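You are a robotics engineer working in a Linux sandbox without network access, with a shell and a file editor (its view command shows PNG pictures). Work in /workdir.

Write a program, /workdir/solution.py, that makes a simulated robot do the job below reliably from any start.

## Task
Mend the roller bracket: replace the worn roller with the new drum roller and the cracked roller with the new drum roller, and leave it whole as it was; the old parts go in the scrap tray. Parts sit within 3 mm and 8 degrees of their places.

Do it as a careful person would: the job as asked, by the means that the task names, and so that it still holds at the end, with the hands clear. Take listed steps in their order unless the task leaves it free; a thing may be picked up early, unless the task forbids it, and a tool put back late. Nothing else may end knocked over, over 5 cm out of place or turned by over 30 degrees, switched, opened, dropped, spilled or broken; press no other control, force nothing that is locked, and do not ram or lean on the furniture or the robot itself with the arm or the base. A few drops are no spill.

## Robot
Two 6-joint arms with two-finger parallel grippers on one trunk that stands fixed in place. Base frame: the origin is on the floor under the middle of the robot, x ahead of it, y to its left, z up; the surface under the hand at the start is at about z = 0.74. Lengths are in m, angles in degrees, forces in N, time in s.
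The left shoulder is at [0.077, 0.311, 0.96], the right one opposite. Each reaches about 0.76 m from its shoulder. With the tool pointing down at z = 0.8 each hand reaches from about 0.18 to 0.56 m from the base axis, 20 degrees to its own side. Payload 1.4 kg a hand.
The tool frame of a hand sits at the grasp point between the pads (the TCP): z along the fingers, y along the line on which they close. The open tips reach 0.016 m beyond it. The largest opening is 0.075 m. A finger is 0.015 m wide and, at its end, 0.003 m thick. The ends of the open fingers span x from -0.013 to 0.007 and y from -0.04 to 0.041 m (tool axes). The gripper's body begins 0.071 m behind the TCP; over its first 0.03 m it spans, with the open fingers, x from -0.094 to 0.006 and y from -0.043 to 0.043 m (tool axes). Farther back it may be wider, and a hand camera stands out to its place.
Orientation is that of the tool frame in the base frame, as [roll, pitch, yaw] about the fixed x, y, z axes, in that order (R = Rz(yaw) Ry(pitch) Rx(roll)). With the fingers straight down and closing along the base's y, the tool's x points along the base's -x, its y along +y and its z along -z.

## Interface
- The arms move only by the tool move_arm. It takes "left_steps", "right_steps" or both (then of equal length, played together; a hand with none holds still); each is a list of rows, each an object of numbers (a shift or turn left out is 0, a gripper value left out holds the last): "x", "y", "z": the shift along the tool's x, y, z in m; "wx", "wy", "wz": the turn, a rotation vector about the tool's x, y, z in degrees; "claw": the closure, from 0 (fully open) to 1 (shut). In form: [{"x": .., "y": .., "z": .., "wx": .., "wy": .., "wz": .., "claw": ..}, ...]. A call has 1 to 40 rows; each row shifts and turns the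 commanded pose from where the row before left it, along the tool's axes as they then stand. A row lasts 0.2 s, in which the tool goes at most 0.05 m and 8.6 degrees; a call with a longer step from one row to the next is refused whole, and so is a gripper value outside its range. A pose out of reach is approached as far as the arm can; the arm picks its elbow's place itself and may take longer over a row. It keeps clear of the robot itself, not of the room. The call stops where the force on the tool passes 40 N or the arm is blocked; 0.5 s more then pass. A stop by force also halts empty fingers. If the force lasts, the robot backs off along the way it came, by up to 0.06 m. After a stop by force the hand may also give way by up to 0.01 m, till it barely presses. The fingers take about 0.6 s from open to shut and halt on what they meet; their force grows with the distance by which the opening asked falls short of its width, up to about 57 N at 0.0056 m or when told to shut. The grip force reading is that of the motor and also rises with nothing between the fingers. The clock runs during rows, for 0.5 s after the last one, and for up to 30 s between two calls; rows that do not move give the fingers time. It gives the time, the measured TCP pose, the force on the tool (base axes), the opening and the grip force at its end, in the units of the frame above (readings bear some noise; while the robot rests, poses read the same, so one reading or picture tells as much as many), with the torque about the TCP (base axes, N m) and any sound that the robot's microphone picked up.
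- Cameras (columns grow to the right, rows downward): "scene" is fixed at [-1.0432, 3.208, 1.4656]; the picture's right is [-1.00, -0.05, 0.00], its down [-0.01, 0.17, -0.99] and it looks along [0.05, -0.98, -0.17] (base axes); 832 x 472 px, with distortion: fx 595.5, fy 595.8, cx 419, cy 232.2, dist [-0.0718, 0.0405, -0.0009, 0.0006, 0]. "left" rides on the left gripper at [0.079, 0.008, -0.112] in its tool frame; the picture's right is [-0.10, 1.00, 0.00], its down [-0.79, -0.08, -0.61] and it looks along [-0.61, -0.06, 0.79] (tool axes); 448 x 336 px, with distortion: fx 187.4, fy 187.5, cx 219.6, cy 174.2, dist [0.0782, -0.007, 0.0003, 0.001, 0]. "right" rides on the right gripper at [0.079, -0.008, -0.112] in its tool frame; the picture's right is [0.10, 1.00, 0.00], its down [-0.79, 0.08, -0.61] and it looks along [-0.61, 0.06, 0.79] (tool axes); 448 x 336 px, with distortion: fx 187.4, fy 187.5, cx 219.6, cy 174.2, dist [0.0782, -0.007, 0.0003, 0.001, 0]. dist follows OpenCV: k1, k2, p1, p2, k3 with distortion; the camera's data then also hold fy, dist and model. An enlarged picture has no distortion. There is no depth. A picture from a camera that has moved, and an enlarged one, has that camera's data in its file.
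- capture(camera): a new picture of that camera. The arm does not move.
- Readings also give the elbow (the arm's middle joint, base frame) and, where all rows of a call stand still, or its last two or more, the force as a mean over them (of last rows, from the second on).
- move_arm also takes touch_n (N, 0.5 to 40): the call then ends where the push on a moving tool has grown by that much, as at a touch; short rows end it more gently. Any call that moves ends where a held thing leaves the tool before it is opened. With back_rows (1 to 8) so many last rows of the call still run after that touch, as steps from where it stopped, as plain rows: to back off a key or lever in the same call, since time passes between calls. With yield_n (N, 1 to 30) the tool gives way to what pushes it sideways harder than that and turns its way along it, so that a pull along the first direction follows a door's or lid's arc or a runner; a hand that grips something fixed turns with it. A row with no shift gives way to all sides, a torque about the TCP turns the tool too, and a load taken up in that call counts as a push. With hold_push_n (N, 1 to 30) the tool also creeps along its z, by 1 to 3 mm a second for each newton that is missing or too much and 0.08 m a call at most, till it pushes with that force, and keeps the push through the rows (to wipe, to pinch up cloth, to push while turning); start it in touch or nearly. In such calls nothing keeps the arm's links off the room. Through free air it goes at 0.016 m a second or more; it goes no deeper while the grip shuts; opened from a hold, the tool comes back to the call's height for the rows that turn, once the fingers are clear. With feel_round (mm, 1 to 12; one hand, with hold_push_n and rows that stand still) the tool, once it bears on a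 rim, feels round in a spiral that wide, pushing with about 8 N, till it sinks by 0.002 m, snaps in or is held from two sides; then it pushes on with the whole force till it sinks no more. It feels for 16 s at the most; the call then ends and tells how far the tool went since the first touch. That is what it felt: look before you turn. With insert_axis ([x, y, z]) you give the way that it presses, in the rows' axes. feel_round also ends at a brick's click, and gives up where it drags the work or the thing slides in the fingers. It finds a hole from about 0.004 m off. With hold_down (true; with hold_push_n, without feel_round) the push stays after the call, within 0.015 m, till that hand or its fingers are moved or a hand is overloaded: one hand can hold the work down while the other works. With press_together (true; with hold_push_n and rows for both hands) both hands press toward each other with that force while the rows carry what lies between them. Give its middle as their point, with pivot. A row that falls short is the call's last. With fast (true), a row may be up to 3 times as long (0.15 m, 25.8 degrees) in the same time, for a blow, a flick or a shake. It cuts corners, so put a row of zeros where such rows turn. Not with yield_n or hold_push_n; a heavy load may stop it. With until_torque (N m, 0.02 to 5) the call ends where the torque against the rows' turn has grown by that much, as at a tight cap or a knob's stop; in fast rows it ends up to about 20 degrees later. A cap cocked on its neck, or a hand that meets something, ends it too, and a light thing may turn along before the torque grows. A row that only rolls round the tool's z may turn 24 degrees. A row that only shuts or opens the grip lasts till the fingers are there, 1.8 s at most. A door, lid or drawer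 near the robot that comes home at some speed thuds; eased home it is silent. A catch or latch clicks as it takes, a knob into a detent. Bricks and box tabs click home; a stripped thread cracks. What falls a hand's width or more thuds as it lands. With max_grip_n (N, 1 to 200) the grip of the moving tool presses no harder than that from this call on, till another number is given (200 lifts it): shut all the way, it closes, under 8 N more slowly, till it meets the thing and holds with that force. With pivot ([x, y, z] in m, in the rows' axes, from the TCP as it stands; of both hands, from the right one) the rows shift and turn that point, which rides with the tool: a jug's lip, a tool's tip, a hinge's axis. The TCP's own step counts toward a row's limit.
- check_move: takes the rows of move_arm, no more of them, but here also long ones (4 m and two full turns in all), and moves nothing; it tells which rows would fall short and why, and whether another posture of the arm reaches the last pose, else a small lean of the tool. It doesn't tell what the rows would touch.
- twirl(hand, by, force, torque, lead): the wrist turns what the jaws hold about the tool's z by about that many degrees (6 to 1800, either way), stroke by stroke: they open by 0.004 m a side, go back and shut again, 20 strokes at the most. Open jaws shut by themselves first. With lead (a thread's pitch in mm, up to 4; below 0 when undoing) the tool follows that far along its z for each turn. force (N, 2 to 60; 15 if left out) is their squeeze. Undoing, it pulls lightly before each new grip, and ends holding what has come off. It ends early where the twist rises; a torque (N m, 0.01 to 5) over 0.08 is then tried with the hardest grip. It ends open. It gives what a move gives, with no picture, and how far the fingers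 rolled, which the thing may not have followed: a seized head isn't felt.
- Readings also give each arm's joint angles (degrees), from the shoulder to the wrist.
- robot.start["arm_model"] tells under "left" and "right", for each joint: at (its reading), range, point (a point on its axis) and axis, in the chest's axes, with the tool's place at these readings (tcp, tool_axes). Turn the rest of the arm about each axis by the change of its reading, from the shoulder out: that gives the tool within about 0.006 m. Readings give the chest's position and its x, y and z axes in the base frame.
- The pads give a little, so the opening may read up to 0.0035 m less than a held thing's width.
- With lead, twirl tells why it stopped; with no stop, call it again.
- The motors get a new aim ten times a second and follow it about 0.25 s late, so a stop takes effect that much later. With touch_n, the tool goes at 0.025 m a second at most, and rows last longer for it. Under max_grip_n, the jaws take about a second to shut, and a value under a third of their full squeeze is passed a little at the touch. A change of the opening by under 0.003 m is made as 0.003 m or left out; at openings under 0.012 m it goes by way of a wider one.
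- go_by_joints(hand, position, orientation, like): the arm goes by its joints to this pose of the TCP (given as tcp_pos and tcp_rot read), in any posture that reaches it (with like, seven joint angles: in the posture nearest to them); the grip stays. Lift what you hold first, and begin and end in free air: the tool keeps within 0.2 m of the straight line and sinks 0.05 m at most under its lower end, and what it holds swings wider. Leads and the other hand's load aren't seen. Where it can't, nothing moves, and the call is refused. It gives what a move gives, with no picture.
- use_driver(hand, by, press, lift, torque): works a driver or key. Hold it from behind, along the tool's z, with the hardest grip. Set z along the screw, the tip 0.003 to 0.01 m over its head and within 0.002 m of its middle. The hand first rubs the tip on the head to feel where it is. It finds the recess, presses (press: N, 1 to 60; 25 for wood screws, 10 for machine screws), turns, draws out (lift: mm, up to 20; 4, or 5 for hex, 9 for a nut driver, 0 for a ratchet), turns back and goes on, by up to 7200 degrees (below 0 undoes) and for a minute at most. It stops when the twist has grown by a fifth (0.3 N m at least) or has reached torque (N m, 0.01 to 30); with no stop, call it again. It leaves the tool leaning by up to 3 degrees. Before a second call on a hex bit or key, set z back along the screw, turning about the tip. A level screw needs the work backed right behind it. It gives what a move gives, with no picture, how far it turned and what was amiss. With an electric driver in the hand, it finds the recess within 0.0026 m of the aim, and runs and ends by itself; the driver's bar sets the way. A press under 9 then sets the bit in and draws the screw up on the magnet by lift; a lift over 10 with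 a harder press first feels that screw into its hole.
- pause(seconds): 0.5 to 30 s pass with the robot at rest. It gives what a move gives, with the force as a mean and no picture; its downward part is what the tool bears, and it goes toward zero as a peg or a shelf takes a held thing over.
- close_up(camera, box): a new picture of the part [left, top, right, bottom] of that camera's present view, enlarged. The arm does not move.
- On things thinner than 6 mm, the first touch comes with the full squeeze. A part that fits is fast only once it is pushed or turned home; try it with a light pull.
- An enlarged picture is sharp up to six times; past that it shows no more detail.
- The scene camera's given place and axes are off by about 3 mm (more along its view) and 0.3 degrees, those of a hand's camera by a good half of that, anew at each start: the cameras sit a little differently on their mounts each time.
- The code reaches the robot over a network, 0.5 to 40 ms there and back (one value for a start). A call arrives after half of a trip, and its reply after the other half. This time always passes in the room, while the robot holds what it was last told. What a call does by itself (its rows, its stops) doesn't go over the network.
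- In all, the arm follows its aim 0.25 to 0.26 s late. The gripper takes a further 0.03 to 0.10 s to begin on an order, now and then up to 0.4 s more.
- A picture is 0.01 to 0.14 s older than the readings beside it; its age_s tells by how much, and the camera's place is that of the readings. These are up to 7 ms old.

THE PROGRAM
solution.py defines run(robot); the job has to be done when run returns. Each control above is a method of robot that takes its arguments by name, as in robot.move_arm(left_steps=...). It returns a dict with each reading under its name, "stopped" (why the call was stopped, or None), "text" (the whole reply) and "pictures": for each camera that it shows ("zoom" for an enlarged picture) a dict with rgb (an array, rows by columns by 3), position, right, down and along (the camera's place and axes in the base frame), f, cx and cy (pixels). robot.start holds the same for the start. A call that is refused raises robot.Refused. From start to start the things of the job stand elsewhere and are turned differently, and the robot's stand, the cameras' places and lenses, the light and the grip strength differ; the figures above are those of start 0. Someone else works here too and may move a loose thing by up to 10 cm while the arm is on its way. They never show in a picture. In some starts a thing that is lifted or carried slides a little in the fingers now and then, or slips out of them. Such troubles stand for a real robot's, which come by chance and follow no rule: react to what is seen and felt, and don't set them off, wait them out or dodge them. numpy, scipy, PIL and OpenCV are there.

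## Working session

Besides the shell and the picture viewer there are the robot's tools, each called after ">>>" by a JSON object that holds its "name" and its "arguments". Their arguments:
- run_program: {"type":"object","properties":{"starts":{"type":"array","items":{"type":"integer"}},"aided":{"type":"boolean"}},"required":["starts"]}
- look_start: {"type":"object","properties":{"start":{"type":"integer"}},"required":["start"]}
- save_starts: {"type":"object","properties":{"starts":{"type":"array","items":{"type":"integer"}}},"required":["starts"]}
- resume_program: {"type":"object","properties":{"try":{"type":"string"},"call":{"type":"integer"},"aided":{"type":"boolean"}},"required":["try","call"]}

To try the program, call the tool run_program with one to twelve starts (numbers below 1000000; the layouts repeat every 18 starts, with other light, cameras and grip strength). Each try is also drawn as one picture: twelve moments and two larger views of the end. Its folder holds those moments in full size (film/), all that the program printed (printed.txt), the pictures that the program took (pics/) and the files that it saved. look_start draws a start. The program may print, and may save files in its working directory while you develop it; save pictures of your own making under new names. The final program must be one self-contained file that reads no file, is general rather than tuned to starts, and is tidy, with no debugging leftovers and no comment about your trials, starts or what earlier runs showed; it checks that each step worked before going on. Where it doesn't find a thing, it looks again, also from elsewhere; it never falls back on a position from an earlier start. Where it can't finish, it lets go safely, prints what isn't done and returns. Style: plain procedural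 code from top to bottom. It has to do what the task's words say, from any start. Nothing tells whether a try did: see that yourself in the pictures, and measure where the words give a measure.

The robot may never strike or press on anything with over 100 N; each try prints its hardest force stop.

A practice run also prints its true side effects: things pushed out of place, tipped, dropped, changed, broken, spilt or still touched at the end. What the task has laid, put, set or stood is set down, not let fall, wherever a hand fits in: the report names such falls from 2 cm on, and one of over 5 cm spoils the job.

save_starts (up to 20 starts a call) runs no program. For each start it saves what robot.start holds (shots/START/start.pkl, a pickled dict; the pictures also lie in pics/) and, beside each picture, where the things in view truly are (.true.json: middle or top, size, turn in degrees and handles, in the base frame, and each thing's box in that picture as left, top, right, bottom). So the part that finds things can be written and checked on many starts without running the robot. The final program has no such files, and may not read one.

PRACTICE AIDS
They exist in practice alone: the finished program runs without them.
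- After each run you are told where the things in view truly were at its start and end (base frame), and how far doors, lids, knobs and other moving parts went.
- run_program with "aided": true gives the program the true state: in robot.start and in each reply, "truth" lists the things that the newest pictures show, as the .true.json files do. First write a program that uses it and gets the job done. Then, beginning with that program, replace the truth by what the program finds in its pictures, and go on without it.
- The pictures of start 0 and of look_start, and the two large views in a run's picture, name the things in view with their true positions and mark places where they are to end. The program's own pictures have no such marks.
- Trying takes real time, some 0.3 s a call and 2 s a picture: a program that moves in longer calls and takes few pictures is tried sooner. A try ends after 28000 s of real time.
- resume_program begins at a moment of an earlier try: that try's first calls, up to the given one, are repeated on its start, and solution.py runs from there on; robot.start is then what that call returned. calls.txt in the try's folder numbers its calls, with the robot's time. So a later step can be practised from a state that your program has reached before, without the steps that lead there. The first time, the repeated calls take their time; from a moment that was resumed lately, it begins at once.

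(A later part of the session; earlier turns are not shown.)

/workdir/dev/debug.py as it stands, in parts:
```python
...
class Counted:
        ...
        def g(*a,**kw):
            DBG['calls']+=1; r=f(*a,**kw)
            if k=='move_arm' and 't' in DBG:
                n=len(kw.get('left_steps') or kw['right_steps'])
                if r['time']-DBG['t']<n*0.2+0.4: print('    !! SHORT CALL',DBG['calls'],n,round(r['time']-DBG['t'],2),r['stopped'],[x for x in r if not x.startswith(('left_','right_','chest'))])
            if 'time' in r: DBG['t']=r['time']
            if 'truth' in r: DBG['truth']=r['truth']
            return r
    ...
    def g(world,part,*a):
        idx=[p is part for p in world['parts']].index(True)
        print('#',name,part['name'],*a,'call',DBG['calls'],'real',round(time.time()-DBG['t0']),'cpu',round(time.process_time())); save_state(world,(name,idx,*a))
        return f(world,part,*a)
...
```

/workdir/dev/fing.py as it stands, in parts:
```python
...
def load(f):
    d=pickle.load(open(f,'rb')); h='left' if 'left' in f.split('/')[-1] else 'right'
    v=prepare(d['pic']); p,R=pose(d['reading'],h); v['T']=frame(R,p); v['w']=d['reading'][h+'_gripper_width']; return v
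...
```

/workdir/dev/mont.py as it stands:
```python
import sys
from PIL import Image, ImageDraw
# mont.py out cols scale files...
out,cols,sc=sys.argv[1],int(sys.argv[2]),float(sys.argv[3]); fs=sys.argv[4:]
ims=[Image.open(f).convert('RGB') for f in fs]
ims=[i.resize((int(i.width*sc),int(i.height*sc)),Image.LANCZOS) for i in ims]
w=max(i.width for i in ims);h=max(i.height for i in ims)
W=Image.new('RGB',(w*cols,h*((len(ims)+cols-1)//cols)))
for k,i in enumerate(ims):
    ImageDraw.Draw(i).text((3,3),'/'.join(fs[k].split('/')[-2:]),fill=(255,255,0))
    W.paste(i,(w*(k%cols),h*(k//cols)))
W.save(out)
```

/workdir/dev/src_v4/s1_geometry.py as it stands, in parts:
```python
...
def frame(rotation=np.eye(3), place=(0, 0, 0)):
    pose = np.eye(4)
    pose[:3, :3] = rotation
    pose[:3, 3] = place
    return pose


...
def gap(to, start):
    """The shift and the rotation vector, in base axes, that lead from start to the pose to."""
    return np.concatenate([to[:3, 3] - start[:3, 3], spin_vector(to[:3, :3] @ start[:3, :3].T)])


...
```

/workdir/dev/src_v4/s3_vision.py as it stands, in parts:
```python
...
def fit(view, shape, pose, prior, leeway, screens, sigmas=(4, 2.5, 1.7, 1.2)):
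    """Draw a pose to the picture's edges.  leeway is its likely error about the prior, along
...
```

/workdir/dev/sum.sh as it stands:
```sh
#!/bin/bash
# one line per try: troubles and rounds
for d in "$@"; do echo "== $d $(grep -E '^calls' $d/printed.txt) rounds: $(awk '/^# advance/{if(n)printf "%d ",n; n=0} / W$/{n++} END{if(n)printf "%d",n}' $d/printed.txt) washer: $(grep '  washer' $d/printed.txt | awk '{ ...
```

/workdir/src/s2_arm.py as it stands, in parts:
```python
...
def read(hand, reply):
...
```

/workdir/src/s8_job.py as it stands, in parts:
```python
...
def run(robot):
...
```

>>> {"name": "run_program", "arguments": {"starts": [47,51,52,53,55,56,63,66], "aided": true}}

```text
start 47: the program ran to its end; ended at 444 s after 264 calls; force stops 0; side effects: none; picture: runs/032_start47/film.png
truly, at the start (base frame, m): roller bracket middle [0.356, 0.092, 0.777], turned -99.0 degrees; drum roller middle [0.447, 0.356, 0.761], turned -92.0 degrees; brass spacer middle [0.389, 0.213, 0.798], turned -99.0 degrees; idler pulley middle [0.341, 0.094, 0.778], turned -99.0 degrees; brass spacer middle [0.341, 0.094, 0.798], turned -99.0 degrees; drum roller middle [0.541, 0.353, 0.761], turned -92.0 degrees; brass spacer middle [0.352, -0.034, 0.798], turned -99.0 degrees; roller clip middle [0.393, 0.213, 0.807], turned -99.0 degrees; roller clip middle [0.344, 0.093, 0.807], turned -99.0 degrees; roller clip middle [0.355, -0.035, 0.807], turned -99.0 degrees; worn roller middle [0.389, 0.213, 0.778], turned -99.0 degrees; cracked roller middle [0.352, -0.034, 0.778], turned -99.0 degrees; scrap top [0.492, -0.223, 0.744], turned -83.0 degrees; scrap tray middle [0.492, -0.223, 0.755], turned -83.0 degrees; spares tray middle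 [0.494, 0.355, 0.746], turned -92.0 degrees; cone tray middle [0.385, -0.165, 0.581], turned -90.0 degrees
truly, at the end (base frame, m): roller bracket middle [0.356, 0.092, 0.777], turned -98.0 degrees; thrust washer middle [0.388, 0.213, 0.759], turned -98.0 degrees; drum roller middle [0.447, 0.356, 0.761], turned -92.0 degrees; brass spacer middle [0.496, 0.243, 0.743], turned -99.0 degrees; idler pulley middle [0.341, 0.094, 0.778], turned -98.0 degrees; brass spacer middle [0.34, 0.094, 0.798], turned -98.0 degrees; drum roller middle [0.541, 0.353, 0.761], turned -92.0 degrees; brass spacer middle [0.352, -0.034, 0.798], turned -98.0 degrees; roller clip middle [0.344, 0.094, 0.807], turned -98.0 degrees; roller clip middle [0.355, -0.034, 0.807], turned -98.0 degrees; worn roller middle [0.236, 0.069, 0.757], turned -150.0 degrees; cracked roller middle [0.352, -0.034, 0.778], turned -98.0 degrees; scrap top [0.492, -0.223, 0.744], turned -83.0 degrees; teal towel middle [0.493, -0.463, 0.76], its own corners [[0.414, -0.48, 0.743], [0.518, -0.387, 0.744], [0.629, -0.487, 0.743], [0.43, -0.562, 0.745]], 31% lying open; spares tray middle [0.494, 0.355, 0.746], turned -92.0 degrees; scrap tray middle [0.492, -0.223, 0.755], turned -83.0 degrees
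                                                                                                                                                                                                                                                                                                                                                                                                                                                                                                                                                                                                                                                                                                                                                                                                                                                                                                                                                                                                                                                                                                                                                                                                                                                                                                                                                                                                                                                                                                                                                                                                                                                                                                                                                                                                                                                                                                                                                                                                                                                                                                                                                                                                                                                                                                                                                                                                                                                                                                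                                                                                
calls 264 real 934

start 51: the program ran to its end; ended at 856 s after 591 calls; force stops 0; side effects: none; picture: runs/032_start51/film.png
truly, at the start (base frame, m): roller bracket middle [0.413, 0.017, 0.777], turned -85.0 degrees; drum roller middle [0.448, 0.305, 0.761], turned -90.0 degrees; brass spacer middle [0.418, 0.143, 0.798], turned -85.0 degrees; idler pulley middle [0.398, 0.016, 0.778], turned -85.0 degrees; brass spacer middle [0.398, 0.016, 0.798], turned -85.0 degrees; drum roller middle [0.542, 0.305, 0.761], turned -90.0 degrees; brass spacer middle [0.438, -0.106, 0.798], turned -85.0 degrees; roller clip middle [0.421, 0.143, 0.807], turned -85.0 degrees; roller clip middle [0.401, 0.016, 0.807], turned -85.0 degrees; roller clip middle [0.441, -0.106, 0.807], turned -85.0 degrees; worn roller middle [0.418, 0.143, 0.778], turned -85.0 degrees; cracked roller middle [0.438, -0.106, 0.778], turned -85.0 degrees; scrap top [0.495, -0.25, 0.744], turned -90.0 degrees; scrap tray middle [0.495, -0.25, 0.755], turned -90.0 degrees; spares tray middle [0.495, 0.305, 0.746], turned -90.0 degrees
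truly, at the end (base frame, m): roller bracket middle [0.412, 0.017, 0.777], turned -86.0 degrees; drum roller middle [0.417, 0.142, 0.778], turned -107.0 degrees; idler pulley middle [0.396, 0.015, 0.778], turned -85.0 degrees; brass spacer middle [0.396, 0.015, 0.798], turned -85.0 degrees; thrust washer middle [0.436, -0.107, 0.759], turned -83.0 degrees; drum roller middle [0.297, 0.0, 0.757], turned -140.0 degrees; brass spacer middle [0.321, -0.091, 0.743], turned -70.0 degrees; roller clip middle [0.421, 0.143, 0.807], turned -86.0 degrees; roller clip middle [0.4, 0.016, 0.807], turned -86.0 degrees; roller clip middle [0.341, -0.167, 0.744], turned -100.0 degrees; worn roller middle [0.534, -0.251, 0.761], turned -130.0 degrees; cracked roller middle [0.448, -0.249, 0.761], turned -100.0 degrees; scrap top [0.495, -0.25, 0.744], turned -90.0 degrees; teal towel middle [0.493, -0.513, 0.76], its own corners [[0.414, -0.53, 0.743], [0.519, -0.437, 0.744], [0.629, -0.536, 0.743], [0.43, -0.612, 0.745]], 31% lying open; spares tray middle [0.495, 0.305, 0.746], turned -90.0 degrees; scrap tray middle [0.495, -0.25, 0.755], turned -90.0 degrees
                                                                                                                                                                                                                                                                                                                                                                                                                                                                                                                                                                                                                                                                                                                                                                                                                                                                                                                                                                                                                                                                                                                                                                                                                                                                              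                                                                                                                                                                                                                                                                                                                                                                                                                                                                                                                                                                                                                                                                                                                                                                                                                                                                                                                                                                                                                                                                                                                                                                                                                                                                                                 
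calls 591 real 2328

start 52: the program ran to its end; ended at 664 s after 458 calls; force stops 0; side effects: none; picture: runs/032_start52/film.png
truly, at the start (base frame, m): roller bracket middle [0.425, 0.095, 0.777], turned -68.0 degrees; drum roller middle [0.444, 0.361, 0.761], turned -93.0 degrees; brass spacer middle [0.392, 0.216, 0.798], turned -68.0 degrees; idler pulley middle [0.411, 0.089, 0.778], turned -68.0 degrees; brass spacer middle [0.411, 0.089, 0.798], turned -68.0 degrees; drum roller middle [0.538, 0.356, 0.761], turned -93.0 degrees; brass spacer middle [0.485, -0.016, 0.798], turned -68.0 degrees; roller clip middle [0.396, 0.218, 0.807], turned -68.0 degrees; roller clip middle [0.414, 0.091, 0.807], turned -68.0 degrees; roller clip middle [0.489, -0.014, 0.807], turned -68.0 degrees; worn roller middle [0.392, 0.216, 0.778], turned -68.0 degrees; cracked roller middle [0.485, -0.016, 0.778], turned -68.0 degrees; scrap top [0.495, -0.2, 0.744], turned -90.0 degrees; teal towel middle [0.493, -0.463, 0.76], its own corners [[0.414, -0.48, 0.743], [0.518, -0.387, 0.744], [0.629, -0.487, 0.743], [0.43, -0.562, 0.745]], 31% lying open; spares tray middle [0.491, 0.359, 0.746], turned -93.0 degrees; scrap tray middle [0.495, -0.2, 0.755], turned -90.0 degrees
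truly, at the end (base frame, m): roller bracket middle [0.425, 0.095, 0.777], turned -68.0 degrees; drum roller middle [0.392, 0.216, 0.778], turned -111.0 degrees; idler pulley middle [0.411, 0.089, 0.778], turned -68.0 degrees; brass spacer middle [0.411, 0.089, 0.798], turned -68.0 degrees; thrust washer middle [0.485, -0.016, 0.759], turned -67.0 degrees; drum roller middle [0.485, -0.016, 0.778], turned -122.0 degrees; brass spacer middle [0.485, -0.016, 0.798], turned -70.0 degrees; roller clip middle [0.414, 0.09, 0.807], turned -68.0 degrees; roller clip middle [0.488, -0.015, 0.807], turned -67.0 degrees; worn roller middle [0.535, -0.205, 0.761], turned -150.0 degrees; cracked roller middle [0.452, -0.203, 0.761], turned -82.0 degrees; scrap top [0.495, -0.2, 0.744], turned -90.0 degrees; teal towel middle [0.493, -0.463, 0.76], its own corners [[0.414, -0.48, 0.743], [0.518, -0.387, 0.744], [0.629, -0.487, 0.743], [0.43, -0.562, 0.745]], 31% lying open; spares tray middle [0.491, 0.358, 0.746], turned -93.0 degrees; folded green t-shirt middle [0.388, 0.533, 0.593], turned -91.0 degrees; scrap tray middle [0.495, -0.2, 0.755], turned -90.0 degrees
                                                                                                                                                                                                                                                                                                                                                                                                                                                                                                                                                                                                                                                                                                                                                                                                                                                                                                                                                                                                                                                                                                                                                                                                                                                                     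                                                                                                                                                                                                                                                                                                                                                                                                                                                                                                                                                                                                                                                                                                                                                                                                                                                                                                                                                                                                                                                                                                                                                                                                                                                                                                          
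calls 458 real 1751

start 53: the program ran to its end; ended at 657 s after 437 calls; force stops 0; side effects: none; picture: runs/032_start53/film.png
truly, at the start (base frame, m): roller bracket middle [0.447, 0.079, 0.777], turned -116.0 degrees; drum roller middle [0.454, 0.345, 0.761], turned -86.0 degrees; brass spacer middle [0.515, 0.185, 0.798], turned -116.0 degrees; idler pulley middle [0.433, 0.086, 0.778], turned -116.0 degrees; brass spacer middle [0.433, 0.086, 0.798], turned -116.0 degrees; drum roller middle [0.548, 0.352, 0.761], turned -86.0 degrees; brass spacer middle [0.405, -0.04, 0.798], turned -116.0 degrees; roller clip middle [0.518, 0.183, 0.807], turned -116.0 degrees; roller clip middle [0.436, 0.084, 0.807], turned -116.0 degrees; roller clip middle [0.408, -0.041, 0.807], turned -116.0 degrees; worn roller middle [0.515, 0.185, 0.778], turned -116.0 degrees; cracked roller middle [0.405, -0.04, 0.778], turned -116.0 degrees; scrap top [0.493, -0.236, 0.744], turned -87.0 degrees; spares tray middle [0.501, 0.348, 0.746], turned -86.0 degrees; scrap tray middle [0.493, -0.236, 0.755], turned -87.0 degrees; teal towel middle [0.493, -0.463, 0.76], its own corners [[0.414, -0.48, 0.743], [0.518, -0.387, 0.744], [0.629, -0.487, 0.743], [0.43, -0.562, 0.745]], 31% lying open
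truly, at the end (base frame, m): roller bracket middle [0.446, 0.08, 0.777], turned -116.0 degrees; drum roller middle [0.513, 0.186, 0.778], turned -103.0 degrees; idler pulley middle [0.432, 0.086, 0.778], turned -116.0 degrees; brass spacer middle [0.432, 0.086, 0.798], turned -116.0 degrees; thrust washer middle [0.405, -0.039, 0.759], turned -113.0 degrees; drum roller middle [0.405, -0.039, 0.778], turned -144.0 degrees; brass spacer middle [0.405, -0.04, 0.798], turned -113.0 degrees; roller clip middle [0.435, 0.085, 0.807], turned -116.0 degrees; roller clip middle [0.408, -0.041, 0.807], turned -116.0 degrees; worn roller middle [0.531, -0.235, 0.761], turned 163.0 degrees; cracked roller middle [0.45, -0.242, 0.761], turned -98.0 degrees; scrap top [0.493, -0.236, 0.744], turned -87.0 degrees; teal towel middle [0.493, -0.463, 0.76], its own corners [[0.414, -0.48, 0.743], [0.518, -0.387, 0.744], [0.629, -0.487, 0.743], [0.43, -0.562, 0.745]], 31% lying open; spares tray middle [0.501, 0.349, 0.746], turned -86.0 degrees; scrap tray middle [0.493, -0.236, 0.755], turned -87.0 degrees
                                                                                                                                                                                                                                                                                                                                                                                                                                                                                                                                                                                                                                                                                                                                                                                                                                                                                                                                                                                                                                                                                                                                                                                                                                                                                                                                      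                                                                                                                                                                                                                                                                                                                                                                                                                                                                                                                                                                                                                                                                                                                                                                                                                                                                                                                                                                                                                                                                                                                                                                                                                                         
calls 437 real 1852

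start 55: the program ran to its end; ended at 839 s after 511 calls; force stops 0; side effects: none; picture: runs/032_start55/film.png
truly, at the start (base frame, m): roller bracket middle [0.479, 0.143, 0.777], turned -114.0 degrees; drum roller middle [0.548, 0.405, 0.761], turned -90.0 degrees; brass spacer middle [0.543, 0.251, 0.798], turned -114.0 degrees; idler pulley middle [0.464, 0.15, 0.778], turned -114.0 degrees; brass spacer middle [0.464, 0.15, 0.798], turned -114.0 degrees; drum roller middle [0.642, 0.405, 0.761], turned -90.0 degrees; brass spacer middle [0.441, 0.023, 0.798], turned -114.0 degrees; roller clip middle [0.546, 0.25, 0.807], turned -114.0 degrees; roller clip middle [0.467, 0.148, 0.807], turned -114.0 degrees; roller clip middle [0.444, 0.022, 0.807], turned -114.0 degrees; worn roller middle [0.543, 0.251, 0.778], turned -114.0 degrees; cracked roller middle [0.441, 0.023, 0.778], turned -114.0 degrees; scrap top [0.616, -0.175, 0.744], turned -95.0 degrees; spares tray middle [0.595, 0.405, 0.746], turned -90.0 degrees; scrap tray middle [0.616, -0.175, 0.755], turned -95.0 degrees
truly, at the end (base frame, m): roller bracket middle [0.478, 0.143, 0.777], turned -114.0 degrees; drum roller middle [0.542, 0.251, 0.778], turned -104.0 degrees; idler pulley middle [0.463, 0.15, 0.778], turned -116.0 degrees; brass spacer middle [0.463, 0.15, 0.798], turned -116.0 degrees; drum roller middle [0.439, 0.024, 0.778], turned -134.0 degrees; brass spacer middle [0.439, 0.024, 0.798], turned -111.0 degrees; roller clip middle [0.467, 0.148, 0.807], turned -114.0 degrees; roller clip middle [0.442, 0.022, 0.807], turned -113.0 degrees; worn roller middle [0.631, -0.174, 0.761], turned 170.0 degrees; cracked roller middle [0.551, -0.167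, 0.761], turned -131.0 degrees; scrap top [0.616, -0.175, 0.744], turned -95.0 degrees; teal towel middle [0.593, -0.413, 0.76], its own corners [[0.514, -0.43, 0.743], [0.619, -0.337, 0.744], [0.729, -0.436, 0.743], [0.53, -0.512, 0.745]], 31% lying open; spares tray middle [0.595, 0.405, 0.746], turned -90.0 degrees
                                                                                                                                                                                                                                                                                                                                                                                                                                                                                                                                                                                                                                                                                                                                                                                                                                                                                                                                                                                                                                                                                                                                                                                                                                                                                                                                                                                                                                                                                                                                                                                                                                                                                                                                                                                                                                                                                                                                                                                                                                                                                                                                                               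                                                                                                                                                                                                                                                                                                                                                                                                                
calls 511 real 2034

start 56: the program ran to its end; ended at 650 s after 441 calls; force stops 0; side effects: none; picture: runs/032_start56/film.png
truly, at the start (base frame, m): roller bracket middle [0.477, 0.026, 0.777], turned -81.0 degrees; drum roller middle [0.555, 0.31, 0.761], turned -88.0 degrees; brass spacer middle [0.471, 0.151, 0.798], turned -81.0 degrees; idler pulley middle [0.462, 0.023, 0.778], turned -81.0 degrees; brass spacer middle [0.462, 0.023, 0.798], turned -81.0 degrees; drum roller middle [0.649, 0.314, 0.761], turned -88.0 degrees; brass spacer middle [0.511, -0.095, 0.798], turned -81.0 degrees; roller clip middle [0.474, 0.152, 0.807], turned -81.0 degrees; roller clip middle [0.465, 0.024, 0.807], turned -81.0 degrees; roller clip middle [0.515, -0.095, 0.807], turned -81.0 degrees; worn roller middle [0.471, 0.151, 0.778], turned -81.0 degrees; cracked roller middle [0.511, -0.095, 0.778], turned -81.0 degrees; scrap top [0.595, -0.26, 0.744], turned -87.0 degrees; scrap tray middle [0.595, -0.26, 0.755], turned -87.0 degrees; spares tray middle [0.602, 0.312, 0.746], turned -88.0 degrees
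truly, at the end (base frame, m): roller bracket middle [0.477, 0.026, 0.777], turned -81.0 degrees; drum roller middle [0.472, 0.151, 0.778], turned -107.0 degrees; idler pulley middle [0.461, 0.023, 0.778], turned -80.0 degrees; brass spacer middle [0.461, 0.023, 0.798], turned -81.0 degrees; thrust washer middle [0.511, -0.096, 0.759], turned -82.0 degrees; drum roller middle [0.51, -0.096, 0.778], turned -138.0 degrees; brass spacer middle [0.511, -0.095, 0.798], turned -72.0 degrees; roller clip middle [0.465, 0.024, 0.807], turned -81.0 degrees; roller clip middle [0.514, -0.095, 0.807], turned -80.0 degrees; worn roller middle [0.618, -0.25, 0.761], turned -132.0 degrees; cracked roller middle [0.541, -0.261, 0.761], turned -103.0 degrees; scrap top [0.595, -0.26, 0.744], turned -87.0 degrees; teal towel middle [0.593, -0.513, 0.76], its own corners [[0.514, -0.53, 0.743], [0.619, -0.437, 0.744], [0.729, -0.536, 0.743], [0.53, -0.612, 0.745]], 31% lying open; spares tray middle [0.602, 0.312, 0.746], turned -88.0 degrees
                                                                                                                                                                                                                                                                                                                                                                                                                                                                                                                                                                                                                                                                                                                                                                                                                                                                                                                                                                                                                                                                                                                                                                                                                                                                                                                                                                                                           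                                                                                                                                                                                                                                                                                                                                                                                                                                                                                                                                                                                                                                                                                                                                                                                                                                                                                                                                                                                                                                                                                                                                                                    
calls 441 real 1744

start 63: the program ran to its end; ended at 689 s after 469 calls; force stops 0; side effects: none; picture: runs/032_start63/film.png
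truly, at the start (base frame, m): roller bracket middle [0.415, 0.105, 0.777], turned -85.0 degrees; drum roller middle [0.498, 0.355, 0.761], turned -90.0 degrees; brass spacer middle [0.419, 0.231, 0.798], turned -85.0 degrees; idler pulley middle [0.4, 0.104, 0.778], turned -85.0 degrees; brass spacer middle [0.4, 0.104, 0.798], turned -85.0 degrees; drum roller middle [0.592, 0.355, 0.761], turned -90.0 degrees; brass spacer middle [0.44, -0.018, 0.798], turned -85.0 degrees; roller clip middle [0.422, 0.231, 0.807], turned -85.0 degrees; roller clip middle [0.403, 0.104, 0.807], turned -85.0 degrees; roller clip middle [0.444, -0.018, 0.807], turned -85.0 degrees; worn roller middle [0.419, 0.231, 0.778], turned -85.0 degrees; cracked roller middle [0.44, -0.018, 0.778], turned -85.0 degrees; scrap top [0.545, -0.188, 0.744], turned -79.0 degrees; teal towel middle [0.543, -0.463, 0.76], its own corners [[0.464, -0.48, 0.743], [0.568, -0.387, 0.744], [0.679, -0.487, 0.743], [0.48, -0.562, 0.745]], 31% lying open; spares tray middle [0.545, 0.355, 0.746], turned -90.0 degrees; scrap tray middle [0.545, -0.188, 0.755], turned -79.0 degrees
truly, at the end (base frame, m): roller bracket middle [0.415, 0.105, 0.777], turned -85.0 degrees; drum roller middle [0.419, 0.231, 0.778], turned -115.0 degrees; idler pulley middle [0.4, 0.104, 0.778], turned -86.0 degrees; brass spacer middle [0.4, 0.104, 0.798], turned -86.0 degrees; thrust washer middle [0.441, -0.018, 0.759], turned -84.0 degrees; drum roller middle [0.441, -0.018, 0.778], turned -135.0 degrees; brass spacer middle [0.44, -0.018, 0.798], turned -82.0 degrees; roller clip middle [0.403, 0.104, 0.807], turned -85.0 degrees; roller clip middle [0.444, -0.018, 0.807], turned -85.0 degrees; worn roller middle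 [0.571, -0.187, 0.761], turned -171.0 degrees; cracked roller middle [0.495, -0.201, 0.761], turned -110.0 degrees; scrap top [0.545, -0.188, 0.744], turned -79.0 degrees; teal towel middle [0.543, -0.463, 0.76], its own corners [[0.464, -0.48, 0.743], [0.568, -0.387, 0.744], [0.679, -0.487, 0.743], [0.48, -0.562, 0.745]], 31% lying open; spares tray middle [0.545, 0.355, 0.746], turned -90.0 degrees; linen board middle [0.435, 0.535, 0.579], turned -90.0 degrees
                                                                                                                                                                                                                                                                                                                                                                                                                                                                                                                                                                                                                                                                                                                                                                                                                                                                                                                                                                                                                                                                                                                                                                                                                                                                                                                                                                                                                                                                                                                                                                                                                                                                                                                                                                                                                                                                                                                                                                                                           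                                                                                                                                                                                                                                                                                                                                                                                                                                                                                                                                                                    
calls 469 real 1829

start 66: the program ran to its end; ended at 727 s after 498 calls; force stops 0; side effects: none; picture: runs/032_start66/film.png
truly, at the start (base frame, m): roller bracket middle [0.39, 0.082, 0.777], turned -96.0 degrees; drum roller middle [0.451, 0.362, 0.761], turned -85.0 degrees; brass spacer middle [0.418, 0.204, 0.798], turned -96.0 degrees; idler pulley middle [0.375, 0.083, 0.778], turned -96.0 degrees; brass spacer middle [0.375, 0.083, 0.798], turned -96.0 degrees; drum roller middle [0.545, 0.37, 0.761], turned -85.0 degrees; brass spacer middle [0.392, -0.044, 0.798], turned -96.0 degrees; roller clip middle [0.421, 0.204, 0.807], turned -96.0 degrees; roller clip middle [0.378, 0.083, 0.807], turned -96.0 degrees; roller clip middle [0.395, -0.045, 0.807], turned -96.0 degrees; worn roller middle [0.418, 0.204, 0.778], turned -96.0 degrees; cracked roller middle [0.392, -0.044, 0.778], turned -96.0 degrees; scrap top [0.492, -0.24, 0.744], turned -98.0 degrees; spares tray middle [0.498, 0.366, 0.746], turned -85.0 degrees; scrap tray middle [0.492, -0.24, 0.755], turned -98.0 degrees
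truly, at the end (base frame, m): roller bracket middle [0.39, 0.081, 0.777], turned -96.0 degrees; drum roller middle [0.417, 0.205, 0.778], turned -112.0 degrees; idler pulley middle [0.375, 0.083, 0.778], turned -94.0 degrees; brass spacer middle [0.375, 0.083, 0.798], turned -94.0 degrees; drum roller middle [0.392, -0.044, 0.778], turned -131.0 degrees; brass spacer middle [0.392, -0.044, 0.798], turned -96.0 degrees; roller clip middle [0.378, 0.083, 0.807], turned -96.0 degrees; roller clip middle [0.395, -0.045, 0.807], turned -95.0 degrees; worn roller middle [0.525, -0.256, 0.761], turned -168.0 degrees; cracked roller middle [0.45, -0.238, 0.761], turned -108.0 degrees; scrap top [0.492, -0.24, 0.744], turned -98.0 degrees; teal towel middle [0.493, -0.463, 0.76], its own corners [[0.414, -0.48, 0.743], [0.519, -0.387, 0.744], [0.629, -0.486, 0.743], [0.43, -0.562, 0.745]], 31% lying open; spares tray middle [0.498, 0.366, 0.746], turned -85.0 degrees; scrap tray middle [0.492, -0.24, 0.755], turned -98.0 degrees
                                                                                                                                                                                                                                                                                                                                                                                                                                                                                                                                                                                                                                                                                                                                                                                                                                                                                                                                                                                                                                                                                                                                                                                                                                                                                                                                                                                                               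                                                                                                                                                                                                                                                                                                                                                                                                                                                                                                                                                                                                                                                                                                                                                                                                                                                                                                                                                                                                                                                                                                                                                                
calls 498 real 1908
```

```bash
cd /workdir; N=6 dev/sum.sh runs/032_*; grep -B16 -m1 'Trying' runs/032_start47/printed.txt | cut -c1-170;  grep -B12 -m1 'Trying' runs/032_start51/printed.txt | cut -c1-170
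```

```text
== runs/032_start47 calls 264 real 934 rounds:  washer: F F T  relay: 1
Trying again: the right arm did not get there: row 6 (row 6: the arm would meet the robot's body; short by 0.004 m and 0.0 degrees).
# recover worn roller call 117 real 674 cpu 39
Trying again: the right arm did not get there: row 4 (row 4: the arm would meet the robot's body; short by 0.005 m and 1.0 degrees).
# recover worn roller call 141 real 718 cpu 47
Trying again: the right arm did not get there: row 4 (row 4: the arm would meet the robot's body; short by 0.008 m and 1.0 degrees).
# recover worn roller call 165 real 761 cpu 55
== runs/032_start51 calls 591 real 2328 rounds: 1 1 1 1  washer: F T F F T  relay: 0
Trying again: the new roller is not in the fingers as it should be.
# recover new roller call 362 real 1533 cpu 77
Trying again: the new roller is not in the fingers as it should be.
# recover new roller call 400 real 1673 cpu 82
Trying again: the new roller is not in the fingers as it should be.
# recover new roller call 430 real 1782 cpu 86
== runs/032_start52 calls 458 real 1751 rounds: 2 1 1 1 1 1 washer: F T F T  relay: 1
== runs/032_start53 calls 437 real 1852 rounds: 1 1 2 1 1 1 washer: F F T F T  relay: 1
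== runs/032_start55 calls 511 real 2034 rounds: 2 1 1 1 1 2 washer: F T F F T  relay: 1
Trying again: the idler pulley is not where it was.
# recover clip call 30 real 149 cpu 27
Trying again: the idler pulley is not where it was.
# recover clip call 47 real 197 cpu 34
Trying again: the idler pulley is not where it was.
# recover clip call 65 real 251 cpu 41
== runs/032_start56 calls 441 real 1744 rounds: 1 2 2 1 1 1 washer: F T F T  relay: 0
== runs/032_start63 calls 469 real 1829 rounds: 1 1 2 1 1 2 washer: F T F T  relay: 1
Trying again: the clip is not where it was.
# recover clip call 401 real 1624 cpu 84
== runs/032_start66 calls 498 real 1908 rounds: 1 1 1 2 1 4 washer: F T F T  relay: 1
    v103 held 0.66/173 d=[ 0.7 -0.7  1. ] r=[-0.5  0.   0. ]
  104 l glide [238.2  65.5 772.6] e=[-3.4  4.2 -2.6] r=1.0 F=[-0.7 -0.7  2.8]
    v105 held 0.66/174 d=[ 0.3 -0.4  0.1] r=[-0.4  0.3  0. ]
  106 l glide [237.9  65.9 749.5] e=[-2.1  4.   0.6] r=0.8 F=[-2.1  1.2  9.1]
  107 l glide [237.9  65.9 744.1] e=[-3.1  2.8  6.3] r=0.7 F=[-4.   5.7 14.1]
  108 l jaws 0 -> 56.1 moved=[0.9 0.3 0.3] z=3.1
  109 l jaws 75 -> 75.0 moved=[0.6 0.8 0. ] z=-0.0
  110 l glide [236.3  70.  801.6] e=[ 1.6 -2.1  0.9] r=0.9 F=[ 0.3 -0.1 -4. ]
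    v111 loose 0.71/212 d=[ 1.1 -0.3 -0.5] r=[-1.3 -0.7 -0. ]
# advance worn roller tray call 111 real 658 cpu 38
  route right  lean 15
  112 l glide [280. 470. 970.] e=[ 1.8 -0.4 -0.8] r=0.1 F=[-3.7 -2.3 -2.5]
  113 r jaws 75 -> 74.8 moved=[0.6 1.  0.3]
  114 r glide [236.1  60.2 809. ] e=[-2.4 -0.5 -0.4] r=0.4 F=[-1.9 -5.8  0.2]
    v115 loose 0.70/214 d=[-2.1 17.7 -3.7] r=[ 0.5 -0.1 -0. ]
    !! 116 ["right hand out of reach, approached as far as the arm can: row 6 (row 6: the arm would meet the robot's body; short by 0.004 m and 0.0 degrees)"] None
Trying again: the right arm did not get there: row 6 (row 6: the arm would meet the robot's body; short by 0.004 m and 0.0 degrees).
  351 l glide [435.9 -97.9 809.1] e=[-0.4 -0.1  0.2] r=0.1 F=[-1.2  1.4  2.1]
  352 l glide [435.9 -97.9 803.3] e=[ 0.6 -0.8  1.4] r=0.2 F=[-1.3 -0.7  1.4]
  353 l glide [435.9 -97.9 798.7] e=[ 0.4 -1.   0.4] r=0.3 F=[-1.4  2.   1.5]
  354 l glide [435.9 -97.9 793.1] e=[ 0.5 -1.  -1.1] r=0.3 F=[-4.1  1.3  1. ]
  355 l glide [435.9 -97.9 786. ] e=[ 0.7 -0.6  0.2] r=0.2 F=[-1.6  1.4  1.3]
  356 l glide [435.9 -97.9 780.2] e=[ 0.4 -1.3  0.5] r=0.2 F=[-0.4  0.1  1.4]
  357 l glide [435.9 -97.9 774.7] e=[ 0.8 -0.8  1.5] r=0.3 F=[0.  0.1 2.2]
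  358 l glide [435.9 -97.9 770.2] e=[ 0.4 -1.5  1.5] r=0.4 F=[ 0.8 -1.3  2.8]
  359 l glide [435.9 -97.9 765.7] e=[ 1.  -0.9  2.8] r=0.4 F=[-0.1 -0.9  2.2]
  360 l glide [435.9 -97.9 762.5] e=[ 0.6 -1.6  6. ] r=0.4 F=[ 0.3 -1.5  6.2]
  361 l jaws 0 -> 57.0 moved=[ 0.4 -0.1  0.8] z=21.9
    v362 held 0.40/171 d=[ 0.1 -0.1  0.7] r=[-0.3 -0.2 -0. ]
Trying again: the new roller is not in the fingers as it should be.
```

```bash
cd /workdir && grep -B2 'Trying' runs/032_start51/printed.txt | cut -c1-110; grep -B2 'Trying' runs/032_start55/printed.txt | cut -c1-110; grep -B4 -A22 'Trying' runs/032_start63/printed.txt | cut -c1-110
```

```text
  361 l jaws 0 -> 57.0 moved=[ 0.4 -0.1  0.8] z=21.9
    v362 held 0.40/171 d=[ 0.1 -0.1  0.7] r=[-0.3 -0.2 -0. ]
Trying again: the new roller is not in the fingers as it should be.
--
  399 l jaws 0 -> 57.0 moved=[-0.7 -1.1  1. ] z=21.8
    v400 held 0.41/171 d=[ 0.8 -0.4  0. ] r=[-0.1  0.  -0. ]
Trying again: the new roller is not in the fingers as it should be.
--
  429 l jaws 0 -> 57.0 moved=[0.3 0.1 0.8] z=21.6
    v430 held 0.38/171 d=[-0.4  0.5  0.6] r=[-0.2 -0.1 -0. ]
Trying again: the new roller is not in the fingers as it should be.
--
  458 l jaws 0 -> 57.0 moved=[-0.5 -0.9  0.9] z=21.8
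    v459 held 0.38/171 d=[-0.3  0.3  0.3] r=[-0.2 -0.1 -0. ]
Trying again: the new roller is not in the fingers as it should be.
--
  491 l jaws 0 -> 57.0 moved=[0.6 0.1 0.9] z=22.0
    v492 held 0.38/171 d=[-0.6  0.3  0.5] r=[-0.1  0.  -0. ]
Trying again: the new roller is not in the fingers as it should be.
--
  521 l jaws 0 -> 57.0 moved=[1.  0.3 0.8] z=21.9
    v522 held 0.40/171 d=[-0.5  0.5  0.4] r=[-0.2 -0.1 -0. ]
Trying again: the new roller is not in the fingers as it should be.
--
  552 l jaws 0 -> 57.0 moved=[-0.2 -0.5  1. ] z=21.9
    v553 held 0.39/171 d=[-0.4  0.4  0.5] r=[-0.1 -0.1 -0. ]
Trying again: the new roller is not in the fingers as it should be.
--
  580 l jaws 0 -> 57.0 moved=[ 0.5 -0.2  1.4] z=22.4
    v581 held 0.41/171 d=[-0.3  0.5 -0. ] r=[-0.1 -0.1 -0. ]
Trying again: the new roller is not in the fingers as it should be.
  29 r glide [470.6 143.9 774.5] e=[-1.7 -0.4 -0.6] r=0.4 F=[-1.4 -1.   2.7]
    v30 bracket 0.44/619 d=[0.6 1.4 0. ] r=[ 2.9 -1.  -0. ]
Trying again: the idler pulley is not where it was.
--
  46 r glide [471.2 143.7 774.5] e=[-0.6  0.4  0.7] r=0.1 F=[0.2 0.2 2.7]
    v47 bracket 0.41/620 d=[ 0.1  1.5 -0.2] r=[ 2.5 -1.1  0. ]
Trying again: the idler pulley is not where it was.
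--
  64 r glide [471.2 143.6 774.5] e=[-0.9  0.5  0.8] r=0.2 F=[-0.4 -0.3  2. ]
    v65 bracket 0.43/613 d=[ 0.2  0.7 -0.2] r=[ 2.3 -1.  -0.1]
Trying again: the idler pulley is not where it was.
  route right  lean 20
  399 r jaws 46 -> 44.5 moved=[-0.6 -0.1 -0.9]
  400 r glide [357.  -76.8 784. ] e=[0.4 0.6 2.4] r=0.3 F=[ 4.6  3.1 -1.9]
    v401 loose 0.11/146 d=[25.8 29.9 -1.8] r=[ -0.    0.1 -12.4]
Trying again: the clip is not where it was.
# recover clip call 401 real 1624 cpu 84
  402 l jaws 95 -> 75.0 moved=[0.1 0.  0.3]
  404 r jaws 64 -> 64.4 moved=[ 0.2 -0.5 -0.1]
  405 r glide [358.3 -75.8 843.6] e=[-0.1 -1.2  0.1] r=0.2 F=[ 0.2 -0.6 -2.9]
  407 r glide [ 280. -470.  970.] e=[ 0.3 -3.3  2.7] r=0.3 F=[-3.   2.3 -3.2]
  408 r glide [362.2 -77.3 940. ] e=[-1.9  1.2 -1.6] r=0.2 F=[-5.8 -4.4 -3.1]
    v409 search_bracket 0.64/635 d=[3.4 0.6 1.9] r=[-0.1  1.5 -0.1]
    v410 bracket 0.57/443 d=[ 0.7  1.  -0.3] r=[ 0.2 -0.9  0.4]
    v410 onshaft 0.24 d=[0.3 0.3 0.1] r=[-0.6  0.2  5.2]
    v412 search_part 0.71/145 d=[ 0.3  1.1 -6.2] r=[ 0.3 -0.7  1.1]
    v413 search_part 0.71/145 d=[-0.4  2.1 -6.4] r=[ 0.1 -1.1  1.2]
    v414 search_part 0.26/139 d=[-0.6  3.3 -0.2] r=[ -0.1   0.1 -16.7]
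    v415 search_part 0.14/145 d=[-0.4 -0.5  2.5] r=[-0.1 -0.1  0.8]
    v416 search_part 0.04/28 d=[-20.1 -25.5   0.7] r=[-0.  -0.  43.9]
    v417 search_part 0.23/66 d=[-41.7   5.    1.9] r=[  0.1  -0.1 -30.2]
    v418 search_part 0.12/38 d=[ 13.2 -20.1  -0.1] r=[-0.   0.  74.4]
    v419 search_part 0.08/16 d=[13.3  5.5 -0.2] r=[ -0.   -0.  -29.5]
# advance clip 1 call 419 real 1660 cpu 95
  route right  lean 20
  420 r jaws 46 -> 46.4 moved=[ 0.4 -1.4  0.4]
  421 r glide [285.9 -24.8 784. ] e=[-1.5  1.8 -1.9] r=0.4 F=[ 1.  -0.1  1.4]
    v422 loose 0.74/139 d=[-0.1  0.2 -0.3] r=[-0.  -0.1  0.1]
```

```bash
cd /workdir && for d in runs/032_*; do echo -n "$d "; for k in held loose bracket; do echo -n "$k: "; grep -h " $k " $d/printed.txt | grep '^    v' | awk '{split($3,a,"/"); print a[1]}' | sort -n | awk '{v[NR]=$1} END{printf "%s %s %s med %s | ", v[1],v[2],v[3],v[int(NR/2)]}'; done; echo; done
```

```text
runs/032_start47 held: 0.56 0.63 0.66 med 0.66 | loose: 0.65 0.68 0.69 med 0.70 | bracket: 0.29 0.30 0.34 med 0.64 | 
runs/032_start51 held: 0.38 0.38 0.38 med 0.46 | loose: 0.55 0.58 0.59 med 0.68 | bracket: 0.47 0.51 0.51 med 0.62 | 
runs/032_start52 held: 0.58 0.61 0.62 med 0.71 | loose: 0.70 0.71 0.72 med 0.80 | bracket: 0.60 0.62 0.62 med 0.70 | 
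runs/032_start53 held: 0.53 0.55 0.62 med 0.71 | loose: 0.72 0.73 0.73 med 0.80 | bracket: 0.61 0.61 0.62 med 0.72 | 
runs/032_start55 held: 0.54 0.54 0.55 med 0.61 | loose: 0.58 0.61 0.62 med 0.71 | bracket: 0.41 0.43 0.44 med 0.62 | 
runs/032_start56 held: 0.55 0.56 0.56 med 0.64 | loose: 0.64 0.67 0.67 med 0.76 | bracket: 0.57 0.58 0.59 med 0.67 | 
runs/032_start63 held: 0.50 0.52 0.57 med 0.66 | loose: 0.11 0.62 0.67 med 0.74 | bracket: 0.57 0.59 0.60 med 0.69 | 
runs/032_start66 held: 0.49 0.52 0.52 med 0.63 | loose: 0.59 0.61 0.63 med 0.75 | bracket: 0.53 0.57 0.59 med 0.68 | 
```

```bash
cd /workdir && python3 dev/mont.py /tmp/m1.png 3 0.75 runs/032_start51/v362_held.jpg runs/032_start55/v030_bracket.jpg runs/032_start47/v115_loose.jpg runs/032_start55/v027_bracket.jpg runs/032_start55/v047_bracket.jpg runs/032_start47/v105_held.jpg; ls runs/032_start55/v02* runs/032_start47/film; grep -B8 -m1 Trying runs/032_start55/printed.txt | cut -c1-120; sed -n '/call 76/,/bear/p' runs/032_start55/printed.txt | head -14 | cut -c1-120; grep ' bracket 0.[23]' runs/032_start47/printed.txt | head
```

```text
runs/032_start55/v025_bracket.jpg
runs/032_start55/v025_bracket.pkl
runs/032_start55/v027_bracket.jpg
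runs/032_start55/v027_bracket.pkl

runs/032_start47/film:
00_0s.png
01_24s.png
02_62s.png
03_85s.png
04_111s.png
05_131s.png
06_165s.png
07_198s.png
08_246s.png
09_308s.png
10_365s.png
11_444s.png
  23 r jaws 68 -> 68.0 moved=[-0.2  0.3 -0.1]
  24 r glide [466.  140.4 849. ] e=[-0.7  0.   0.8] r=0.3 F=[-6.4 -6.8 -0.7]
    v25 bracket 0.56/738 d=[ 2.7  3.7 -2.8] r=[-0.6  0.1  1.6]
  26 r glide [468.8 145.  822. ] e=[-0.5 -0.6  1.1] r=0.4 F=[0.8 0.9 1.8]
    v27 bracket 0.56/748 d=[ 1.8 -1.1 -0.3] r=[ 0.  -0.  -0.2]
  28 r settle 1 [-2.4  0.5  1.4] -> [ 0.6 -0.2  2.9] r=[ 0.2 -0.2 -0.1] True
  29 r glide [470.6 143.9 774.5] e=[-1.7 -0.4 -0.6] r=0.4 F=[-1.4 -1.   2.7]
    v30 bracket 0.44/619 d=[0.6 1.4 0. ] r=[ 2.9 -1.  -0. ]
Trying again: the idler pulley is not where it was.
    v126 bracket 0.30/272 d=[-4.3  0.7  9.5] r=[-0.7  2.6 -0.9]
    v150 bracket 0.36/286 d=[ 0.7 -0.2  0.7] r=[ 0.   0.2 -0.1]
    v174 bracket 0.36/282 d=[ 1.   0.4 -0. ] r=[ 0.1 -0.1 -0.1]
    v198 bracket 0.34/289 d=[0.8 0.3 0.7] r=[ 0.   0.  -0.1]
    v224 bracket 0.36/284 d=[0.6 0.4 0.7] r=[ 0.   0.1 -0.1]
    v248 bracket 0.29/273 d=[-3.4  0.5  8.9] r=[-0.5  2.8 -0.9]
```

View /tmp/m1.png

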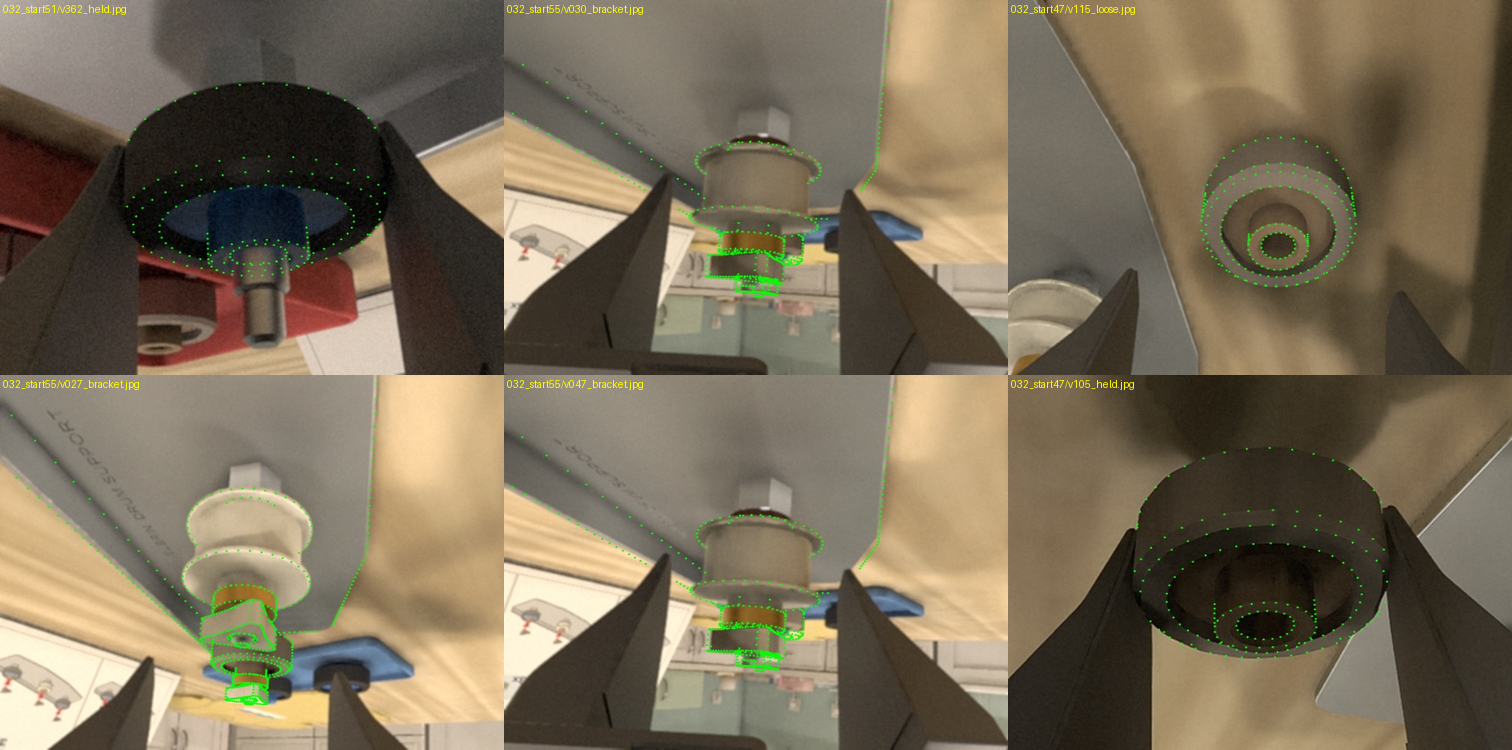

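```bash
cd /workdir && for d in runs/032_* runs/030_*; do echo -n "${d#runs/} onshaft: "; grep -h " onshaft " $d/printed.txt | awk '{printf "%s ",$3}' | cut -c1-100; echo; done; cat > dev/t_blur.py <<'E'
exec(open('/workdir/dev/lib.py').read())
def mv(picture,b,c=15):
    view = dict(picture)
    red, green, blue = cv2.split(np.log(cv2.GaussianBlur(view["rgb"].astype(np.float32), (0, 0), b) + c))
    view["tone"] = cv2.merge([(red + green + blue) / 3, 1.5 * cv2.GaussianBlur(red - blue, (0, 0), 0.6), cv2.GaussianBlur(red + blue - 2 * green, (0, 0), 0.6)])
    dx = cv2.Sobel(view["tone"], cv2.CV_32F, 1, 0) / 8; dy = cv2.Sobel(view["tone"], cv2.CV_32F, 0, 1) / 8
    view["tensor"] = cv2.merge([(dx * dx).sum(2), (dx * dy).sum(2), (dy * dy).sum(2)])
    grain = np.sqrt(np.percentile(view["tensor"][..., 0] + view["tensor"][..., 2], 40))
    view["knee"] = 3 * grain + 0.004*0.9/b; view["maps"] = {}; view['g']=grain; view['gc']=np.sqrt(np.percentile(dx*dx+dy*dy,40,axis=(0,1)))
    return view
for run in('032_start51','032_start52','032_start66'):
  for kind in('held','bracket','loose'):
    fs=sorted(glob.glob(f'/workdir/runs/{run}/v*_{kind}.pkl'))[::5]
    out=[]
    for b in(0.9,1.3,1.7):
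        T=[];F=[];g=[]
        for f in fs:
            D=pickle.load(open(f,'rb')); v=mv(D['view'],b); g.append(v['gc'])
            T.append(fit(v,D['shape'],D['pose'],D['pose'],D['leeway'],D['screens'],(1.5,1.2))[1])
            p=frame(place=(0.008,-0.008,0))@D['pose']; q,s=fit(v,D['shape'],p,p,D['leeway'],D['screens'],(3,2,1.5,1.2))
            if norm(gap(q,D['pose'])[:3])>0.005: F.append(s)
        out.append(f"b{b} g{np.median(g,axis=0)*1000} T {min(T):.2f}/{np.median(T):.2f} F {max(F):.2f}/{np.median(F):.2f}")
    print(run[-2:],kind[:4],' | '.join(out))
E
python3 dev/t_blur.py
```

```text
032_start47 onshaft: 
032_start51 onshaft: 0.60 0.61 0.68 

032_start52 onshaft: 0.74 0.64 0.79 0.74 0.60 0.82 

032_start53 onshaft: 0.73 0.62 0.78 0.73 0.66 0.84 

032_start55 onshaft: 0.78 0.79 0.78 0.67 0.61 0.72 0.68 0.64 0.68 

032_start56 onshaft: 0.69 0.66 0.79 0.68 0.62 0.76 

032_start63 onshaft: 0.68 0.65 0.77 0.66 0.66 0.24 0.78 

032_start66 onshaft: 0.70 0.67 0.76 0.68 0.64 0.71 

030_start44 onshaft: 0.68 0.66 0.74 0.59 0.59 0.25 0.79 

030_start45 onshaft: 0.71 0.70 

030_start46 onshaft: 0.67 0.60 0.71 0.63 0.62 0.64 

030_start48 onshaft: 0.73 0.65 0.76 0.74 0.80 0.65 0.65 0.63 

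030_start49 onshaft: 0.70 0.71 0.63 0.79 0.71 0.65 0.72 

030_start50 onshaft: 0.70 0.64 0.78 0.71 0.66 0.82 

51 held b0.9 g[13.16 10.51  9.25] T 0.39/0.46 F 0.20/0.17 | b1.3 g[9.77 7.65 6.46] T 0.38/0.46 F 0.19/0.17 | b1.7 g[7.78 5.82 4.67] T 0.37/0.46 F 0.18/0.16
51 brac b0.9 g[9.88 6.99 5.71] T 0.19/0.63 F 0.34/0.24 | b1.3 g[7.78 5.12 4.08] T 0.18/0.63 F 0.34/0.24 | b1.7 g[6.6  3.88 2.99] T 0.16/0.60 F 0.33/0.25
51 loos b0.9 g[8.62 7.49 6.17] T 0.58/0.67 F 0.20/0.12 | b1.3 g[6.48 5.44 4.3 ] T 0.59/0.68 F 0.20/0.13 | b1.7 g[5.26 4.14 3.08] T 0.57/0.68 F 0.20/0.14
52 held b0.9 g[4.61 3.22 2.54] T 0.62/0.69 F 0.20/0.15 | b1.3 g[3.97 2.56 1.92] T 0.59/0.67 F 0.20/0.14 | b1.7 g[3.61 2.11 1.48] T 0.56/0.64 F 0.19/0.14
52 brac b0.9 g[5.83 2.93 2.21] T 0.57/0.68 F 0.26/0.23 | b1.3 g[5.49 2.35 1.68] T 0.52/0.65 F 0.25/0.23 | b1.7 g[5.39 2.   1.33] T 0.45/0.61 F 0.24/0.21
52 loos b0.9 g[4.23 2.77 2.1 ] T 0.74/0.80 F 0.18/0.12 | b1.3 g[3.76 2.22 1.57] T 0.73/0.78 F 0.17/0.13 | b1.7 g[3.58 1.87 1.22] T 0.69/0.74 F 0.16/0.12
66 held b0.9 g[7.81 5.77 5.08] T 0.49/0.60 F 0.20/0.14 | b1.3 g[6.24 4.36 3.57] T 0.49/0.59 F 0.19/0.16 | b1.7 g[5.11 3.43 2.59] T 0.48/0.58 F 0.20/0.14
66 brac b0.9 g[9.39 6.12 4.63] T 0.52/0.63 F 0.28/0.20 | b1.3 g[7.64 4.63 3.36] T 0.48/0.60 F 0.27/0.20 | b1.7 g[6.72 3.8  2.53] T 0.42/0.56 F 0.26/0.18
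66 loos b0.9 g[5.92 4.82 4.06] T 0.61/0.74 F 0.18/0.10 | b1.3 g[4.72 3.51 2.84] T 0.62/0.74 F 0.19/0.09 | b1.7 g[4.07 2.69 2.05] T 0.62/0.73 F 0.18/0.10
```

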